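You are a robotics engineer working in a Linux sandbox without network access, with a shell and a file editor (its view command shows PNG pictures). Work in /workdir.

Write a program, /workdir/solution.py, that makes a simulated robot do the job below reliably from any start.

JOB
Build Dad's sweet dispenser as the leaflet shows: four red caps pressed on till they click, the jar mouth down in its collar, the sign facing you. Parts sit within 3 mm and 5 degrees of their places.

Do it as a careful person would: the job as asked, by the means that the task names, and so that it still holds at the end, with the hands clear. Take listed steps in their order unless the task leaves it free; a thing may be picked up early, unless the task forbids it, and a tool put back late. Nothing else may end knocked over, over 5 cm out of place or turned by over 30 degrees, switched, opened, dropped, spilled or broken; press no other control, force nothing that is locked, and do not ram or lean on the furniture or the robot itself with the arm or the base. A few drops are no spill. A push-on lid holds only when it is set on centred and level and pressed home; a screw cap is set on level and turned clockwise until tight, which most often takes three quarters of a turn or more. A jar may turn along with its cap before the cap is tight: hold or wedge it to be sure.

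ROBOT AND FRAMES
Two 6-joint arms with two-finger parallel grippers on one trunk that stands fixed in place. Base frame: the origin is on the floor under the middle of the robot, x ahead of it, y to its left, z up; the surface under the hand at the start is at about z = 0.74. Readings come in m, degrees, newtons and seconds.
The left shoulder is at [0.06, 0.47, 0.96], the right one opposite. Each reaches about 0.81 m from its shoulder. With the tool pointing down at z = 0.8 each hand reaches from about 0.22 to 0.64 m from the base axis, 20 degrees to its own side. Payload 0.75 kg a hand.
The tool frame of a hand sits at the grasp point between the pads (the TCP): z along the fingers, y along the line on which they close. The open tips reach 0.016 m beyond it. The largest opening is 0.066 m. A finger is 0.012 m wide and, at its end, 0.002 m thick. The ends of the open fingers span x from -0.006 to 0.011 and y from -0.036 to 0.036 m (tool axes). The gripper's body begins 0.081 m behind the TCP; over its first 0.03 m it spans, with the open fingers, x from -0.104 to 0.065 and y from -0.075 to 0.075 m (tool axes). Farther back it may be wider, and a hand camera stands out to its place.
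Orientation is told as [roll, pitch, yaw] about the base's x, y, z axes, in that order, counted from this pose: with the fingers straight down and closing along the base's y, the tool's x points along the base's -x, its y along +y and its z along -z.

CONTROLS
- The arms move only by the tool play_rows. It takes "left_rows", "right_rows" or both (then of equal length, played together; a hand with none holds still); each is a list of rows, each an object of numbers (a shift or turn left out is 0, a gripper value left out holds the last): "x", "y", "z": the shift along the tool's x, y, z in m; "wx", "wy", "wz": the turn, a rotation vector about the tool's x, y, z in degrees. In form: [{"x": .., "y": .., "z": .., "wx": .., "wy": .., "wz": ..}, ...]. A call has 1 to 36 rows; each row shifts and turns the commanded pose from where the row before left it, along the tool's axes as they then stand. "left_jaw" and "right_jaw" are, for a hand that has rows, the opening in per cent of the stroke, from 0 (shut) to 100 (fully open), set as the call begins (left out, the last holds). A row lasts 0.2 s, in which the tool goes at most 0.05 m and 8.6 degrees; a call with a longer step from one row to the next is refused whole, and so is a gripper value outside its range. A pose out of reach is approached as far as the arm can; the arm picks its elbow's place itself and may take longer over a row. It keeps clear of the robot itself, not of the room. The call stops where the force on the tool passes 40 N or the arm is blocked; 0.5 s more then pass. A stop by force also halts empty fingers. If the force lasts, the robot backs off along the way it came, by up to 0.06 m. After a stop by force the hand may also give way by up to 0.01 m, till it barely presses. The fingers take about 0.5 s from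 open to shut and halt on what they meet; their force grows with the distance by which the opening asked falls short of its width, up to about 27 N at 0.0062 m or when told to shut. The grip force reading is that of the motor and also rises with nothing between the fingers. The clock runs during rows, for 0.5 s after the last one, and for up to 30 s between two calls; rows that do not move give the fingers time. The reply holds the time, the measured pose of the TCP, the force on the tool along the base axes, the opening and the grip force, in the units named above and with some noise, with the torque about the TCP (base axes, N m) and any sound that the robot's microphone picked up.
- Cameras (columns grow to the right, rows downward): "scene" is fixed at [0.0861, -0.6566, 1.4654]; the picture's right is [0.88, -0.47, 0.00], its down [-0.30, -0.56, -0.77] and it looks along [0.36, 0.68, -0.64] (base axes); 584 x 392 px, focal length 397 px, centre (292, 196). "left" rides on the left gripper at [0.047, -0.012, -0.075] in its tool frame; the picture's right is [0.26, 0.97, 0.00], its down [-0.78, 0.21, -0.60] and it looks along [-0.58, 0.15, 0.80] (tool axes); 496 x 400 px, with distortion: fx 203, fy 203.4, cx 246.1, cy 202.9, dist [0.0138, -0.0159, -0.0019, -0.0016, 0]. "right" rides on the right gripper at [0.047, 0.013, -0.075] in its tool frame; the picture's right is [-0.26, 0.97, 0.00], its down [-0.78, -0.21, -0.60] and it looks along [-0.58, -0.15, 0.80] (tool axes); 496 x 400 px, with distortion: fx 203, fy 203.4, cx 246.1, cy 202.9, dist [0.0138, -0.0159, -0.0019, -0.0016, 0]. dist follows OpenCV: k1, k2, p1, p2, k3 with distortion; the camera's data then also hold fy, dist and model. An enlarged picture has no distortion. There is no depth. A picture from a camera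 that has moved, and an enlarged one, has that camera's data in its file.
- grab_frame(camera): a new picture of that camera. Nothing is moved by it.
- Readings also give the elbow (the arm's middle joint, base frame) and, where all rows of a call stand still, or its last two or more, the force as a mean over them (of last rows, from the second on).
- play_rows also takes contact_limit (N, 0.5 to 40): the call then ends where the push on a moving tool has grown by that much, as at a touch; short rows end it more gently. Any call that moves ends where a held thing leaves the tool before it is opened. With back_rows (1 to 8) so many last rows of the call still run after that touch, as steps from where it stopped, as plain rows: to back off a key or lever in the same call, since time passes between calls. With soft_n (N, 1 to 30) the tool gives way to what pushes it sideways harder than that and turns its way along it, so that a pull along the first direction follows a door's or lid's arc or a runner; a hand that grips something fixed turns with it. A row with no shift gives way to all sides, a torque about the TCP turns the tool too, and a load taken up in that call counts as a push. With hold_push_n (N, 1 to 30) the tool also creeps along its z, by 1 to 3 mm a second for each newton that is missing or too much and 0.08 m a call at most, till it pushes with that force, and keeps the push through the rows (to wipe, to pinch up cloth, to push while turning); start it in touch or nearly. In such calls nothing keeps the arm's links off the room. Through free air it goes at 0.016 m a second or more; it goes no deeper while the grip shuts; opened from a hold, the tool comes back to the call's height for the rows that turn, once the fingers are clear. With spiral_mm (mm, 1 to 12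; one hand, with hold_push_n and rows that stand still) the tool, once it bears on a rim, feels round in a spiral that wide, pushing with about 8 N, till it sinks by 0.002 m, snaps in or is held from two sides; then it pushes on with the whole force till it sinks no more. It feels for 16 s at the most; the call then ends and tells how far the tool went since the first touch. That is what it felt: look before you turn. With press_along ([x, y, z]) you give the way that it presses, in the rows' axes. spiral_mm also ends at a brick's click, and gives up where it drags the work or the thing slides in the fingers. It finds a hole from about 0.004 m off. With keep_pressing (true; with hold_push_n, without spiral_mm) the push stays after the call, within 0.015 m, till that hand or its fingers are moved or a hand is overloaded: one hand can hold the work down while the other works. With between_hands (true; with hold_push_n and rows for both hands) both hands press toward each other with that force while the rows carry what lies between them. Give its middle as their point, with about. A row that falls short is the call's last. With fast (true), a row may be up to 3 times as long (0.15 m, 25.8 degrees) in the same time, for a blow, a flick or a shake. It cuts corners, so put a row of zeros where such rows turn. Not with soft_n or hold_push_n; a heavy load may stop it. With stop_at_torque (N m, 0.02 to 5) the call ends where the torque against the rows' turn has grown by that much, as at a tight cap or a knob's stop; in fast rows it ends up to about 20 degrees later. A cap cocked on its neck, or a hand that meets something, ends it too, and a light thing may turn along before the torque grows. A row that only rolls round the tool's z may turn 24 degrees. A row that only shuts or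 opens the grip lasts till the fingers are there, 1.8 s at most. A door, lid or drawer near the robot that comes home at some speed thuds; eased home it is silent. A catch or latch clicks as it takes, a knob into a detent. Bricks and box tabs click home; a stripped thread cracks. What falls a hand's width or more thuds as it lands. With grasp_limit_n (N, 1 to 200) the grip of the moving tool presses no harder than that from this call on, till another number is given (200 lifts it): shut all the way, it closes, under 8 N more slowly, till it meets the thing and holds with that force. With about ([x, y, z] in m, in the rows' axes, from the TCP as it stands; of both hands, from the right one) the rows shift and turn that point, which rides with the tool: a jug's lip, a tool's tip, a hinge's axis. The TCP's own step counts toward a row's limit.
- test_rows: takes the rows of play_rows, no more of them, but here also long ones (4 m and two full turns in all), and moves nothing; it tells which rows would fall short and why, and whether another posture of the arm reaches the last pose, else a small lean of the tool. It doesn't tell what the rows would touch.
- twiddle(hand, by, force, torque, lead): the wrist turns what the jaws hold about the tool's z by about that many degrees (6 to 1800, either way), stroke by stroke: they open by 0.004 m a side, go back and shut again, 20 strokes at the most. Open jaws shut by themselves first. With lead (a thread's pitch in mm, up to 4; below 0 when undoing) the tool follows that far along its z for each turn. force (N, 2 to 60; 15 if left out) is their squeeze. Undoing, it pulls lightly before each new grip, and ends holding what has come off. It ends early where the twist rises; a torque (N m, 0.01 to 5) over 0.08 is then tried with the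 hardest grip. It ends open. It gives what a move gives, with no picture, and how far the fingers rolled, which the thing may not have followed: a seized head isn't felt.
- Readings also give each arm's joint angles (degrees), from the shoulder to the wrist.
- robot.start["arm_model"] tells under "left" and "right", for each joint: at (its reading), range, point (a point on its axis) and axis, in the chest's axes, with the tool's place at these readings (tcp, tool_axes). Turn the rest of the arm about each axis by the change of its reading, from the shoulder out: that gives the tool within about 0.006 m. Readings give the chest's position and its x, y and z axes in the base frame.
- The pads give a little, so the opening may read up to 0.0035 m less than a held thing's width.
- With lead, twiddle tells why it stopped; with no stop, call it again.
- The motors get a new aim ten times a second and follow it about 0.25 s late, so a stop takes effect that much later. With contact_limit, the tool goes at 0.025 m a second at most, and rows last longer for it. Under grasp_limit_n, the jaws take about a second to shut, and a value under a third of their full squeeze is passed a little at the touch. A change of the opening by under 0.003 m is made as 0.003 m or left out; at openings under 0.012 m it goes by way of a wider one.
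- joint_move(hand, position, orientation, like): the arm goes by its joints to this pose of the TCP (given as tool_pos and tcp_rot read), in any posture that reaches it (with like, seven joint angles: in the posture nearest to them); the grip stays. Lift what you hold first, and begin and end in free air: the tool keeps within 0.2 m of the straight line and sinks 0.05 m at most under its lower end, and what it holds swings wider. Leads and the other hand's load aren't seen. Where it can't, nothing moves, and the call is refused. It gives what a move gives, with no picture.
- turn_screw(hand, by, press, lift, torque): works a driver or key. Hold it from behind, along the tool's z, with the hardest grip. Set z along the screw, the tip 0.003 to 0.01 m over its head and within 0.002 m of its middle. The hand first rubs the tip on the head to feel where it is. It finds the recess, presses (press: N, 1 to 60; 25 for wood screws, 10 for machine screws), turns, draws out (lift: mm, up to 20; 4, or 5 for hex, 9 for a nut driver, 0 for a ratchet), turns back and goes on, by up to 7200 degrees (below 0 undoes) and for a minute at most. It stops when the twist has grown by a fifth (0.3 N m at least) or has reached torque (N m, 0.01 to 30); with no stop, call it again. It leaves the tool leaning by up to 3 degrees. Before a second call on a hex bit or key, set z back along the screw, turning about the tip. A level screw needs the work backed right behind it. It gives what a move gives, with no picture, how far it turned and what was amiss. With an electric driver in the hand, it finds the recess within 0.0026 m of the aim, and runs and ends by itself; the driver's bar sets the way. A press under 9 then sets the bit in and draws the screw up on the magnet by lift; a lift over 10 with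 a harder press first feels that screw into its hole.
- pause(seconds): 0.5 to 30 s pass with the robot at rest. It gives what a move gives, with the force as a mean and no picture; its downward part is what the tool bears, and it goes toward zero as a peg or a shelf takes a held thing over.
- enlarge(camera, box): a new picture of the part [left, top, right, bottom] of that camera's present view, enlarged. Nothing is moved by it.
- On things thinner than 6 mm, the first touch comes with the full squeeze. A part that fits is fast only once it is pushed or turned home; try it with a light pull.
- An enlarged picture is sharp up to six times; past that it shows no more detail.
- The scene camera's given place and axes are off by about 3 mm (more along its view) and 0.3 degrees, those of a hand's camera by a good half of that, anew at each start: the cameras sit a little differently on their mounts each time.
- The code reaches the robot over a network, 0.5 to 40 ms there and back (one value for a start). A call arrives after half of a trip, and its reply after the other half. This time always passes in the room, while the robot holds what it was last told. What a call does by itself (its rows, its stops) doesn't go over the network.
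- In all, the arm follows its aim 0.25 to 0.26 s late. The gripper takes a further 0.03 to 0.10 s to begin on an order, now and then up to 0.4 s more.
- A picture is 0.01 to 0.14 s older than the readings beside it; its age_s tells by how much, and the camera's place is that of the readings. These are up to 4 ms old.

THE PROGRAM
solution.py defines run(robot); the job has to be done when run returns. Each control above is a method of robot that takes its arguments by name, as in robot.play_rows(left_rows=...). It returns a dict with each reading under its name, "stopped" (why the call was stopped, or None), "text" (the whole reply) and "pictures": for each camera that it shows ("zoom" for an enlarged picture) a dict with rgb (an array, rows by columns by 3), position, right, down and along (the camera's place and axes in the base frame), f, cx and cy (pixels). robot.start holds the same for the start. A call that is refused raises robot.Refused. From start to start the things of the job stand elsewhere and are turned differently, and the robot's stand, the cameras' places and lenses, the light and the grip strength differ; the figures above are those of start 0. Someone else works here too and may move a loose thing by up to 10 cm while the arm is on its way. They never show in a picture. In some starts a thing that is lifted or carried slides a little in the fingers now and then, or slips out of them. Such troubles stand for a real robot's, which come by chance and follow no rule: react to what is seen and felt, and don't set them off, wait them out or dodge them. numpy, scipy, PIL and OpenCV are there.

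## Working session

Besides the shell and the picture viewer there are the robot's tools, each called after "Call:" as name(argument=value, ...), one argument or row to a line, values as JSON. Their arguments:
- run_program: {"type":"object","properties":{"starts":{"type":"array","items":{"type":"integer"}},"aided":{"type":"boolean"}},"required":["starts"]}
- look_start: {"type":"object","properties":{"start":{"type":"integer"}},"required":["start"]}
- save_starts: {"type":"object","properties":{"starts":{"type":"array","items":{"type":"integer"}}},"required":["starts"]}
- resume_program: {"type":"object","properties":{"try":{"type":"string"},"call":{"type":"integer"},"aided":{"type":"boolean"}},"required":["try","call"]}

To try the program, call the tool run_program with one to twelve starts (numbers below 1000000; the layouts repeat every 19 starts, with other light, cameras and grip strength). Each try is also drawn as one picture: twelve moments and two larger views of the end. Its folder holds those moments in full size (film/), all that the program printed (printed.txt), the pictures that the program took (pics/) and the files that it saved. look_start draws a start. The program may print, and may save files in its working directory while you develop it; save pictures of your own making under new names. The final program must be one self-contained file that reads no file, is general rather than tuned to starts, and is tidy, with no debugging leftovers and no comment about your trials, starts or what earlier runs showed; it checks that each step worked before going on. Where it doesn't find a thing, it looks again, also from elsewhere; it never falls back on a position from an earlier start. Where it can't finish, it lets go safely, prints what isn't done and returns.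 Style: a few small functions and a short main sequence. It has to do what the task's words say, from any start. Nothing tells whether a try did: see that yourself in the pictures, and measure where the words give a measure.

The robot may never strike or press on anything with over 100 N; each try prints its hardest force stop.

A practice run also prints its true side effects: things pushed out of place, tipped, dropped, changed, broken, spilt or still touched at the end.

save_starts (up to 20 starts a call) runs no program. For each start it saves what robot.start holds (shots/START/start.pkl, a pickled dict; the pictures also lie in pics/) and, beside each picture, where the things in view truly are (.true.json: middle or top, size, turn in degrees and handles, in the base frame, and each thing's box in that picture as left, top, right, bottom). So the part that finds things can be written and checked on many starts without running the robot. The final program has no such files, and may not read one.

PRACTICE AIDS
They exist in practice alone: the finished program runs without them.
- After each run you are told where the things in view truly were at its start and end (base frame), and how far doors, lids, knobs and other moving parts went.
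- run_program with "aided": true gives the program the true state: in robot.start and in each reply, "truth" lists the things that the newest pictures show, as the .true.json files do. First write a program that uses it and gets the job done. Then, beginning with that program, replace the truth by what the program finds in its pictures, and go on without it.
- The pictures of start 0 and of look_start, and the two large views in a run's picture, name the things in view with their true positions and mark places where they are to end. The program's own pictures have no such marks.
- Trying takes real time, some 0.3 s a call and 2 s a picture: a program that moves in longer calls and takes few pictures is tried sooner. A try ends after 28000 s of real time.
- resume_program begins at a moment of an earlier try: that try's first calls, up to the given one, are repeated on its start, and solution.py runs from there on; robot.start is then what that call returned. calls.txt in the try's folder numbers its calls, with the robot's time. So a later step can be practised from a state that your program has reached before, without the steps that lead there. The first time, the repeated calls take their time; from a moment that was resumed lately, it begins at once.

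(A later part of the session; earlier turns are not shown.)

```bash
cd /workdir && wc -l src/* && cat src/p7_job.py
```

```text
  222 src/p1_geo.py
  129 src/p2_kit.py
  282 src/p3_arm.py
  180 src/p4_see.py
  389 src/p5_plan.py
  189 src/p6_grip.py
  401 src/p7_job.py
   73 src/p8_main.py
 1865 total

# ------------------------------------------------------------------------------------ handling

ASKEW = (3, 3, 3, 0.5, 0.5, 0.5)
SETTLED = (1.5, 1.5, 2, 2, 2, 2)
HOME = 2.5


def note(*words):
    pass


def draw_back(arm, distance):
    arm.slide(backed(arm.pose, distance), 25)


def reach_in(arm, tool, away):
    """Go down the tool's axis to a pose, correcting on the way; draws back if something is in the way."""
    for distance, allowed in ((max(away / 2, 16), 12), (7, 11), (0, 9), (0, 7), (0, 4.5)):
        if norm(six(inv(backed(tool, distance)) @ arm.pose)[:3]) > (1.3 if allowed > 5 else 3):
            arm.slide(backed(tool, distance), free=False)
            if (arm.pose - arm.bound_for)[2, 3] > allowed:
                draw_back(arm, away - distance + 10)
                raise Stuck("something is in the way of the %s hand" % arm.name)
            arm.learn()


def grasp(bench, arm, thing, grip, gap):
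    """Look at a thing from close by, and close the fingers on it."""
    planned, tool = thing.pose, thing.pose @ grip.tool
    away = stand_off(thing, planned, tool)
    park(bench, arm.other)
    if arm.gap < FULL_GAP - 3:
        arm.jaw(FULL_GAP)
    go_to(bench, arm, backed(tool, away))
    if not look_again(bench, arm, thing):
        raise Stuck("the %s is not where it was" % thing.name, thing)
    if norm(thing.corners - apply(planned, thing.shape.corners)).max() > 9:
        raise Stuck("the %s does not stand as planned" % thing.name)
    if gap < FULL_GAP:
        arm.jaw(gap)
    reach_in(arm, thing.pose @ grip.tool, away)
    note("grasp", thing.name, six(inv(thing.pose @ grip.tool) @ arm.pose))
    arm.jaw(0)
    note(" gap", arm.gap, grip.width, (arm.pose - arm.bound_for)[:3, 3])
    if not grip.width - PAD_GIVE < arm.gap < grip.width + 3:
        arm.jaw(gap)
        draw_back(arm, away)
        raise Stuck("the fingers missed the %s" % thing.name)


def pick(bench, arm, part, grip):
    """Take a part and lift it out of where it stands."""
    part.grips_tried.append(grip.tool)
    grasp(bench, arm, part, grip, min(FULL_GAP, grip.width + 16))
    along_pads = six(pose(-PAD) @ inv(arm.pose) @ part.pose @ grip.tool @ pose(PAD)) * [1, 0, 1, 0, 1, 0]
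    arm.hold.local, part.local, part.parent = pose(PAD) @ from_six(along_pads), pose(-PAD) @ inv(grip.tool), arm.hold
    arm.load, arm.grip, arm.sounds, arm.goal = part, grip, [], arm.told_joints
    arm.slide(raised(arm.pose, 35), 8)


def post_watcher(bench, arm, seat):
    """Bring the other hand to a new place from which it sees the held part go into a seat, across the pads if it can."""
    part, watcher, tool = arm.load, arm.other, seat.handover @ inv(arm.carried)
    points = apply(raised(seat.pose, seat.depth + 4), part.shape.points[part.shape.points[:, 2].argsort()[::3]])
    foot, weights = points[:len(points) // 4].mean(0), np.linspace(1, 0.2, len(points))
    ways = (tool, backed(tool, 90), raised(tool, seat.depth - seat.glide + HOVER), arm.pose)
    busy = bench.standing() + [shape for T in ways for shape in arm.body(arm.solve(T), FULL_GAP)]
    covers = [(t.shape, t.pose) for t in bench.known() if not t.kind.clear and t is not part] + arm.body(arm.solve(ways[2]), arm.gap)
    options, own_sight = [], foot - (tool @ arm.eye)[:3, 3]
    for distance, lean, sideways in itertools.product((240, 300, 380), (25, 40, 55), span(45, 15)):
        T = lookout(watcher, foot, distance, lean, sideways, 0)
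        if watcher.room(T) > 5:
            eye = (T @ watcher.eye)[:3, 3]
            hidden = np.any([shape.hides(apply(inv(P), eye), apply(inv(P), points)) for shape, P in covers], axis=0)
            crossing = (np.sin(np.radians(angle(foot - eye, own_sight))) + abs(unit(foot - eye) @ tool[:3, 1])) / 2
            stale = watcher.watching and angle(foot - eye, foot - (watcher.pose @ watcher.eye)[:3, 3]) < 30
            options.append((np.average(hidden, weights=weights) - crossing + distance / 1000 + stale, T))
    for _, T in sorted(options, key=lambda option: option[0]):
        if clearance(watcher.body(watcher.solve(T), watcher.gap), busy) >= 30:
            travel(bench, watcher, T)
            watcher.watching = True
            return


def look_at_seat(bench, arm, part, seat):
    """Pictures of a part and its seat from this hand and from its watcher, aligned with what bears the seat."""
    around = apply(seat.pose, part.shape.corners + 15 * np.sign(part.shape.corners) * [1, 1, 0])
    own, *others = [hand.picture(np.vstack([part.corners, around]), 1.25) for hand in (arm, arm.other) if hand is arm or hand.watching]
    seen = align(bench, own, seat.parent, seat.parent, AT_REST)
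    others = [view for view in others if align(bench, view, seat.parent, view, ASKEW)]
    if not seen and not others:
        raise Stuck("the %s is not where it was" % seat.parent.name, seat.parent)
    return [own] + others


def in_hand(arm):
    """How freely a held part may have moved: along the pads rather than across them, and a sheet most of all."""
    return {arm.hold: (3, 0.5, 3, 0.15, 3, 0.15) if arm.load.kind in SHEETS else (3, 1, 3, 1, 3, 1)}


def find_in_hand(bench, arm, views):
    """Fit the held part; where it has slid or turned between the pads, search for it there."""
    part, before = arm.load, arm.hold.local
    results = [(fit(views, [part], in_hand(arm), bench.known()), arm.hold.local)]
    if results[0][0] < 0.8:
        turns = [arm.pose @ before @ pose(turn=Y * turn) @ part.local for turn in span(24, 3)]
        shifts = grid(13, 1.3)[:, [0, 2, 1]] @ arm.pose[:3, :3].T
        for T in [T for view in views for T in rank_poses(view, part, turns, shifts, spread_for(view, part.middle, 1.3), 3)]:
            arm.hold.put(T @ inv(part.local), arm)
            results.append((fit(views, [part], in_hand(arm), bench.known()) - 0.08, arm.hold.local))
    score, arm.hold.local = max(results, key=lambda result: result[0])
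    note("  in hand", np.array([r[0] for r in results]) * 10, six(inv(before) @ arm.hold.local))
    if score < 0.35:
        arm.hold.local = before
        raise Stuck("the %s is not seen in the hand" % part.name)


def rise(part, seat):
    """How far the highest corner of a part is over its place in a seat."""
    return (part.corners - apply(seat.pose, part.shape.corners))[:, 2].max()


def watch(bench, arm, seat):
    """Refine the poses of the held part and of its seat from pictures; gives the part's rise."""
    part = arm.load
    before = arm.hold.local  # note
    views = look_at_seat(bench, arm, part, seat)
    find_in_hand(bench, arm, views)
    hosts = [t for t in bench.riding(seat.parent) if t.kind is seat.host]
    loose = {**in_hand(arm), seat.parent: NEARLY, **{view: NEARLY[:5] + (0.3,) for view in views[1:]}}
    fit(views, [part] + hosts, loose, bench.known())
    note(" watch", len(views), agreement([Edges(v, part, bench.known()) for v in views]) * 10, six(inv(before) @ arm.hold.local), "at", six(inv(seat.pose) @ part.pose), "rise", rise(part, seat))
    return rise(part, seat)


def lower(arm, target, height, free=True):
    """Bring the held part to a height over a pose."""
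    arm.slide(raised(target, height) @ inv(arm.carried), 8, free)
    note("  lower %.1f" % height, six(inv(target) @ arm.load.pose))


def sweeps(arm, wide):
    """A pattern of shifts, one a row: fast along the line on which the fingers close, and slowly across it."""
    rows = int(6 * np.ceil(1.4 * wide)) or 2
    k, closing = np.arange(1, rows + 1), unit(arm.pose[:2, 1])
    return wide * (np.outer(np.sin(k * np.pi / 3), closing) + np.outer(0.7 * np.sin(2 * np.pi * k / rows), closing[::-1] * [-1, 1]))


def let_down(arm, target, rim, end, widest=3.0):
    """Let the held part down to a height over a pose, keeping it in line, and most slowly at the rim of its seat.

    Where it stalls it is pressed lightly and swept about, ever wider, till it sinks or that is given up.
    """
    part, aimed, slack = arm.load, np.inf, 11.0
    for _ in range(40):
        miss = np.r_[(target - part.pose)[:3, 3], six(target @ inv(part.pose))[3:]]
        height, inside = -miss[2], -miss[2] < rim - 3
        taken_up = np.clip(height - aimed, 0, slack) if height > rim + 1.5 else 0
        aimed, slack = min(aimed + taken_up, height), slack - taken_up
        pressed = height - aimed
        note("  creep %.1f" % aimed, six(inv(target) @ part.pose))
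        if height < end or arm.clicked or pressed > (10 if inside and height > HOME else 4):
            return
        drop = np.clip(max((aimed - rim - 1) / 2, min(rim - height - 1, (aimed - end) / 2, 6 - pressed)), 0.8, 5)
        wide = min((pressed + 0.5) / (1 + inside), widest) if pressed > 0.7 and height > HOME else 0
        step = np.r_[0.7 * miss[:2], -drop, np.clip(0.5 * miss[3:5], -0.3, 0.3), 0.7 * miss[5]]
        arm.creep(apply(part.pose, Z * part.shape.corners[:, 2].min()), step, sweeps(arm, wide), inside and height > 8)
        aimed -= drop


def press_till_click(arm, point, most):
    """Push a point of the tool straight down, harder and harder, till a cap clicks or the tool slips past it."""
    aim = start = arm.pose
    try:
        for force in range(4, most, 3):
            if arm.clicked or (start - arm.pose)[2, 3] > 8:
                break
            arm.press(aim, apply(arm.pose, point), -force * Z)
            aim = pose(0.5 * (start - arm.pose)[:3, 3] * [1, 1, 0]) @ aim
            note("  press", force, (arm.pose - start)[:3, 3], arm.reply[arm.name + "_contact_force"])
    except Stuck as trouble:
        print(trouble)
    arm.relax()


def tamp(bench, arm, cap, seat):
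    """Press a cap home with the shut fingertips, where it was too tight for the grip on its sides."""
    for _ in range(3):
        inspect(bench, arm, cap, seat)
        tip = TIP + X * np.clip(-25 * arm.pose[2, 0], -4, 4)
        tool = pose(apply(cap.pose, 16 * Z) - apply(arm.pose, tip)) @ arm.pose
        arm.jaw(0)
        for height in (16, 9, 5, 3):
            arm.slide(raised(tool, height), 8)
        arm.slide(raised(tool, -1), 8, False)
        press_till_click(arm, tip, 36)
        arm.slide(raised(arm.pose, 25))
        arm.jaw(FULL_GAP)
        if arm.clicked:
            return
    if not arm.sounds:
        cap.put(cap.pose)
        raise Stuck("the %s does not click" % cap.name)


def lowest(bench, arm, seat):
    """The least height over a seat to which the hand can bring its part without meeting anything."""
    for height in np.arange(1, 9 if arm.load.kind is DISH else 4) + seat.glide:
        tool = raised(seat.pose, height) @ inv(arm.carried)
        if arm.room(tool) > 0 and clearance(arm.body(arm.solve(tool), arm.gap), bench.standing()) > 0:
            return height


def insert(bench, arm, seat):
    """Line the held part up over a seat and let it in.

    Where it stays on the rim it is lifted and tried again, a little further to the side to which it has tipped.
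    """
    part, rim, aside = arm.load, seat.depth, np.zeros(3)
    travel(bench, arm, way_out(bench, arm, raised(seat.pose, rim + HOVER) @ inv(arm.carried)))
    for attempt in range(6):
        if attempt % 2 == 0:
            post_watcher(bench, arm, seat)
            watch(bench, arm, seat)
        lower(arm, seat.pose, rim + 12, attempt == 0)
        watch(bench, arm, seat)
        end = lowest(bench, arm, seat)
        note("  lowest", end)
        if end is None:
            break
        let_down(arm, pose(aside) @ seat.pose, rim, max(rim - 3.5, end), 2.5 + attempt / 2)
        if arm.clicked or watch(bench, arm, seat) < max(rim - 1, end + 3):
            let_down(arm, seat.pose, rim, end)
            if arm.clicked or watch(bench, arm, seat) < end + 3 + 0.3 * seat.glide:
                return
        if angle(part.pose[:3, 2], Z) > 2.5:
            aside = 0.7 * aside + 0.8 * unit(part.pose[:3, 2] * [1, 1, 0])
        arm.relax()
        arm.slide(raised(arm.pose, max(rim + 3 - rise(part, seat), 4)), 8, False)
    lower(arm, seat.pose, rim + HOVER, False)
    raise Stuck("the %s does not go in" % part.name)


def set_down(bench, arm, target):
    """Put the held part down on a free spot and let go."""
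    part = arm.load
    go_to(bench, arm, raised(target, HOVER) @ inv(arm.carried))
    find_in_hand(bench, arm, [arm.picture(part.corners, 1.4)])
    lower(arm, target, 12)
    let_down(arm, target, 0, -4, 0)
    release(bench, arm, bench.upright(part))


def release(bench, arm, T, parent=None):
    """Let go of the part, which comes to rest at T, opening as wide as there is room for, and draw back."""
    part, gaps = arm.load, np.minimum(arm.grip.width + np.array([23, 17, 12, 7.5]), FULL_GAP)
    arm.relax()
    arm.jaw(next((gap for gap in gaps if clearance(fingers(raised(arm.pose, 4), gap), bench.standing()) > 2.5), gaps[-1]))
    part.put(T, parent)
    arm.load, arm.goal = None, arm.told_joints
    draw_back(arm, stand_off(part, T, arm.pose))
    arm.jaw(FULL_GAP)


def inspect(bench, arm, part, seat):
    """Look whether a part that was let go of sits right down in its seat; if not, it counts as loose again."""
    part.put(seat.pose)
    views, results = look_at_seat(bench, arm, part, seat), []
    for height in np.arange(0, seat.depth + 6, 3.0):
        part.put(raised(seat.pose, height))
        results.append((fit(views, [part], {part: SETTLED}, bench.known()) - 0.08 * (height > 0), part.pose))
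        if results[0][0] > 0.8:
            break
    score, T = max(results, key=lambda result: result[0])
    off = six(inv(seat.pose) @ T)
    note("inspect", part.name, np.array([r[0] for r in results]) * 10, off)
    part.put(T)
    if score < 0.5 - 0.15 * part.kind.clear:
        raise Stuck("the %s is not in its place" % part.name, part)
    if norm(off[:3]) > 3.5 or norm(off[3:5]) > 5:
        raise Stuck("the %s does not sit right" % part.name)
    part.put(seat.pose, seat.parent)


def move_part(bench, part, regrip):
    """Take a part to its seat, or to a spot from which another grip takes it there, or else make room for that."""
    bench.level_base()
    move = plan_move(bench, part, regrip) or plan_room(bench, part)
    part, arm, seat = move.part, move.arm, move.seat
    note("plan", part.name, move.arm.name, bool(seat and seat.parent is bench.base), "%.1f" % move.cost, six(move.grip.tool))
    if arm.load is None:
        pick(bench, arm, part, move.grip)
    if seat is None:
        return set_down(bench, arm, move.target)
    try:
        insert(bench, arm, seat)
    except Stuck:
        if arm.holds or norm((part.pose - seat.pose)[:2, 3]) > 8:
            raise
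        print("The %s has slipped out over its place." % part.name)
    if part.kind is CAP and arm.holds:
        press_till_click(arm, arm.carried[:3, 3], 17)
    release(bench, arm, seat.pose, seat.parent)
    if not arm.clicked:
        (tamp if part.kind is CAP else inspect)(bench, arm, part, seat)


def install(bench, part):
    """Move a part till it is in its seat; one that is still in a hand from a failed try is gripped anew."""
    if part.local is None:
        search(bench, part)
    for moves in range(5):
        if part in bench.loose():
            move_part(bench, part, moves == 0)
    if part in bench.loose():
        raise Stuck("the %s does not get to its place" % part.name)


def review(bench):
    """Look the dispenser over from both sides; the parts that do not show in their places count as lost."""
    views, corners = [], np.vstack([t.corners for t in bench.riding(bench.base)])
    for arm, sideways in itertools.product(bench.arms, (0, 35)):
        park(bench, arm.other)
        if go_and_see(bench, arm, bench.base.middle + 70 * Z, 300, 35, sideways * arm.side):
            view = arm.picture(corners)
            views += [view] if align(bench, view, bench.base, view, ASKEW) else []
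    for part in bench.parts:
        edges = [Edges(view, part, bench.known()) for view in views]
        scores = [agreement([e]) for e in edges if e.shown > 0.3]
        note("review", part.name, np.array(scores) * 10, np.array([e.shown for e in edges]) * 10)
        if len(scores) > 1 and max(scores) < 0.35:
            part.local, part.parent = None, None


# ------------------------------------------------------------------------------------ the base


def plan_drag(bench, target):
    """The move that takes the base as far as may be towards a pose. Only the land between the mortises turns it."""
    base = bench.base
    for share in (1, 0.7, 0.4, 0.2):
        end, best = between(base.pose, target, share), Move(np.inf)
        grips = [g for g in all_grips(base) if g.width > 20 or abs(yaw_of(inv(base.pose) @ end)) < 4]
        for arm in bench.arms:
            smooth = [g for g in grips if all(strain(arm, [between(base.pose, end, s) @ g.tool for s in (a, a + 0.34)]) < np.inf
                                              for a in (0, 0.33, 0.66))]
            for grip in smooth:
                grip.rank = 0 if grip.width > 20 else 10
            move = best_move([arm], Station(bench, base, [base.pose], 0, 12), Station(bench, base, [end], 0, 12), smooth, best.cost)
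            best = move if move.arm else best
        if best.arm:
            return best
    raise Stuck("the base is out of reach")


def drag(bench, move):
    """Grip the base and slide it to a pose in short steps; the command runs ahead by as much as the arm trails."""
    arm, base, gap, turns = move.arm, bench.base, move.grip.width + 12, move.grip.width > 20
    grasp(bench, arm, base, move.grip, gap)
    start, command = base.pose, arm.pose
    count = int(max(norm((move.target - start)[:2, 3]) / 20, abs(yaw_of(inv(start) @ move.target)) / 12)) + 1
    for k in range(1, count + 6):
        before, way = arm.pose, between(start, move.target, min(k / count, 1))
        miss, turn = (way - base.pose)[:3, 3] * [1, 1, 0], turns * yaw_of(inv(base.pose) @ way)
        if k > count and norm(miss) < 5 and abs(turn) < 2.5:
            break
        about = base.pose[:3, 3] + (command - arm.pose)[:3, 3]
        command = pose(about + 0.8 * miss, Z * 0.8 * turn) @ pose(-about) @ command
        if norm((command - arm.pose)[:3, 3]) > 100 or arm.room(command) < -6:
            break
        arm.slide(command, 8, False)
        guess = arm.pose @ inv(before) @ base.pose
        base.put(flat(*guess[:2, 3], base.pose[2, 3], yaw_of(guess)))
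        seen = k % 2 or look_again(bench, arm, base, 21)
        note(" drag", seen, six(base.pose), miss, turn, (arm.pose - command)[:3, 3], arm.gap)
        if not seen:
            break
    arm.relax()
    arm.jaw(gap)
    arm.goal = arm.told_joints
    draw_back(arm, 60)
    arm.jaw(FULL_GAP)
    if not look_again(bench, arm, base, 21):
        raise Stuck("the base is not where it was", base)


def bring_base(bench):
    """Slide the base to the front of the mat, where both hands reach it, with its front to the robot."""
    for _ in range(8):
        goal, middle = base_goal(bench)
        (x, y), turn = bench.base.pose[:2, 3], wrap(yaw_of(goal) - yaw_of(bench.base.pose))
        if norm(goal[:2, 3] - (x, y)) < 14 and abs(turn) < 5:
            return
        if abs(turn) > 20:
            centred = abs(y - middle) < 8 and x < goal[0, 3] + 40
            goal = flat(goal[0, 3] + 10, middle, goal[2, 3], yaw_of(bench.base.pose) + centred * np.clip(turn, -100, 100))
        move = plan_drag(bench, goal)
        note("plan drag", move.arm.name, move.cost, move.grip.width, six(move.grip.tool), six(move.target))
        drag(bench, move)
    raise Stuck("the base does not get to its place")
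```

```bash
cd /workdir && cat src/p8_main.py && cat /tmp/m47.py
```

```text
# ------------------------------------------------------------------------------------ the job


def free_hands(bench):
    """Take both hands up and away; gives the parts that have fallen from them."""
    fallen = []
    for arm in sorted(bench.arms, key=lambda a: a.pose[2, 3]):
        part = arm.load
        if part and arm.clicked:
            release(bench, arm, bench.seats(part)[0].pose, bench.base)
        elif part and not arm.holds:
            part.put(bench.upright(part))
            arm.load = None
            fallen.append(part)
        arm.relax()
        if arm.load is None and arm.gap < FULL_GAP - 3:
            arm.jaw(arm.gap + 10)
        arm.slide(way_out(bench, arm, arm.pose), 8)
        park(bench, arm)
        if arm.load is None:
            arm.jaw(FULL_GAP)
    return fallen


def persist(bench, step, *parts):
    """Do a step; after a mishap, look where things are now and try again."""
    trouble = None
    for attempt in range(7):
        try:
            if trouble:
                lost = free_hands(bench) + [thing for thing in [trouble.thing] if thing]
                if attempt == 3 and step is not calibrate:
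                    survey(bench)
                for thing in lost:
                    search(bench, thing)
            return step(bench, *parts)
        except Stuck as stuck:
            note("STUCK", stuck)
            print("Mishap:", stuck)
            trouble = stuck
    raise trouble


def let_go(bench):
    """Put back whatever a hand still holds, and clear both hands away."""
    for _ in range(4):
        try:
            free_hands(bench)
            for part in [arm.load for arm in bench.arms if arm.load]:
                move_part(bench, part, True)
            free_hands(bench)
            return
        except Stuck as stuck:
            print("Mishap:", stuck)


def run(robot):
    bench = Bench(robot)
    try:
        for step in (calibrate, survey, bring_base):
            persist(bench, step)
        for _ in range(3):
            for part in bench.parts:
                persist(bench, install, part)
            persist(bench, review)
            if not bench.loose():
                break
    except Stuck as trouble:
        print("Stopped:", trouble)
    let_go(bench)
    print("Not in place: " + ", ".join(part.name for part in bench.loose()) if bench.loose() else "The dispenser is built.")
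import numpy as np
D={
120:dict(base=(362,44,759,-90),chute=(387,45,789,-90),b=[(387,79,824,-90),(387,10,824,90)],drum=(387,36,844,-89),panel=(420,45,840,-90),pane=(353,44,840,-90),plate=(386,45,883,-90),jar=(385,45,929,1),dish=(311,43,774),sign=(300,-21,783,-89),caps=[(367,10,890),(407,11,890),(367,79,890),(407,79,890)]),
121:dict(base=(363,-52,759,-89),chute=(388,-52,789,-89),b=[(388,-18,824,-89),(389,-86,824,91)],drum=(388,-59,844,-89),pane=(354,-52,840,91),plate=(388,-51,883,91),jar=(387,-51,929,1),dish=(312,-54,774),sign=(302,-119,783,-90),caps=[(409,-86,890),(408,-17,890),(369,-86,890),(368,-18,890)]),
122:dict(base=(364,53,759,-87),chute=(389,54,789,-87),b=[(387,88,824,-87),(390,20,824,93)],drum=(389,45,844,-87),panel=(423,55,840,-87),pane=(355,52,840,-87),plate=(388,54,883,-87),jar=(386,53,929,3),dish=(312,49,774),sign=(305,-17,783,-88),caps=[(370,19,890),(407,88,890),(410,20,890),(367,87,890)]),
123:dict(base=(360,-51,759,-89),chute=(385,-51,789,-89),b=[(384,-16,824,-89),(386,-84,824,91)],drum=(385,-58,844,-89),pane=(351,-51,840,91),plate=(384,-50,883,-89),jar=(383,-50,929,-178),dish=(310,-52,774),sign=(299,-119,783,-89),caps=[(366,-85,890),(364,-17,890),(406,-84,890),(404,-16,890)]),
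124:dict(base=(412,-6,759,-93),chute=(436,-7,789,-93),b=[(438,27,824,-93),(435,-41,824,87)],drum=(436,-14,844,-93),pane=(403,-6,840,-93),plate=(437,-8,883,87),jar=(436,-8,929,86),dish=(360,-2,774),sign=(346,-68,783,-94),caps=[(415,-40,890),(454,-42,890),(418,28,890),(458,26,890)]),
125:dict(base=(366,-7,759,-91),chute=(392,-8,789,-91),b=[(392,27,824,-91),(391,-41,824,89)],drum=(391,-15,844,-91),pane=(358,-7,840,89),plate=(391,-7,883,89),jar=(391,-5,929,89),dish=(315,-5,774),sign=(304,-72,783,-91),caps=[(371,-41,890),(411,-42,890),(372,27,890),(412,26,890)]),
126:dict(base=(359,16,759,-90),chute=(384,16,789,-90),b=[(384,50,824,-90),(384,-18,824,90)],drum=(384,9,844,-90),panel=(418,16,840,-90),pane=(351,16,840,90),plate=(383,16,883,-90),jar=(384,16,929,-89),dish=(308,17,774),sign=(297,-50,783,-90),caps=[(364,-18,890),(364,50,890),(404,-18,890),(404,50,890)]),
127:dict(base=(371,14,759,-89),chute=(397,14,789,-89),b=[(395,49,824,-89),(396,-19,824,91)],drum=(396,8,844,-89),pane=(362,14,840,-89),plate=(396,15,883,-89),jar=(395,15,929,-179),dish=(320,14,774),sign=(310,-53,783,-89),caps=[(376,-20,890),(416,-19,890),(375,48,890),(415,49,890)]),
128:dict(base=(349,1,759,-89),chute=(374,1,789,-89),b=[(373,36,824,-89),(374,-33,824,91)],drum=(373,-7,844,-89),panel=(408,2,840,-89),pane=(340,1,840,91),plate=(373,1,883,91),jar=(371,0,929,2),dish=(297,-1,774),sign=(287,-66,783,-89),caps=[(354,-33,890),(394,-32,890),(353,35,890),(393,36,890)]),
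129:dict(base=(357,8,759,-93),chute=(382,6,789,-94),b=[(384,41,824,-94),(380,-27,824,86)],drum=(381,0,844,-93),pane=(348,9,840,87),plate=(381,8,883,87),jar=(382,8,929,-2),dish=(306,11,774),sign=(292,-53,783,-93),caps=[(360,-26,890),(404,40,890),(364,42,890),(400,-28,890)])}
S=dict(chute=(0,25,360),drum=(7.5,25,360),panel=(0,59.2,180),pane=(0,-9.2,180),plate=(0,25,180),jar=(0,25,90),dish=(0,-51,0),sign=(66,-62,360))
for s,d in D.items():
    bx,by,_,a=d['base']; c,n=np.cos(np.radians(a)),np.sin(np.radians(a)); L=lambda p:np.array([c*(p[0]-bx)+n*(p[1]-by),-n*(p[0]-bx)+c*(p[1]-by)])
    o={k:L(d[k])-S[k][:2] for k in S if k in d}; t=[abs((d[k][3]-a+S[k][2]/2)%S[k][2]-S[k][2]/2) for k in S if k in d and S[k][2]]
    t+=[abs((d['b'][0][3]-a+180)%360-180),abs((d['b'][1][3]-a)%360-180)]
    ob=max(np.hypot(*(L(p)-q)) for p,q in zip(d['b'],((-34,25),(34,25)))); oc=max(min(np.hypot(*(L(p)-q)) for p in d['caps']) for q in((-34,5),(-34,45),(34,5),(34,45)))
    print(s,' '.join('%s %.1f'%(k,np.hypot(*v)) for k,v in o.items()),'boards %.1f caps %.1f turn %d'%(ob,oc,max(t)),'| jar-plate',(L(d['jar'])-L(d['plate'])).round(1))
```

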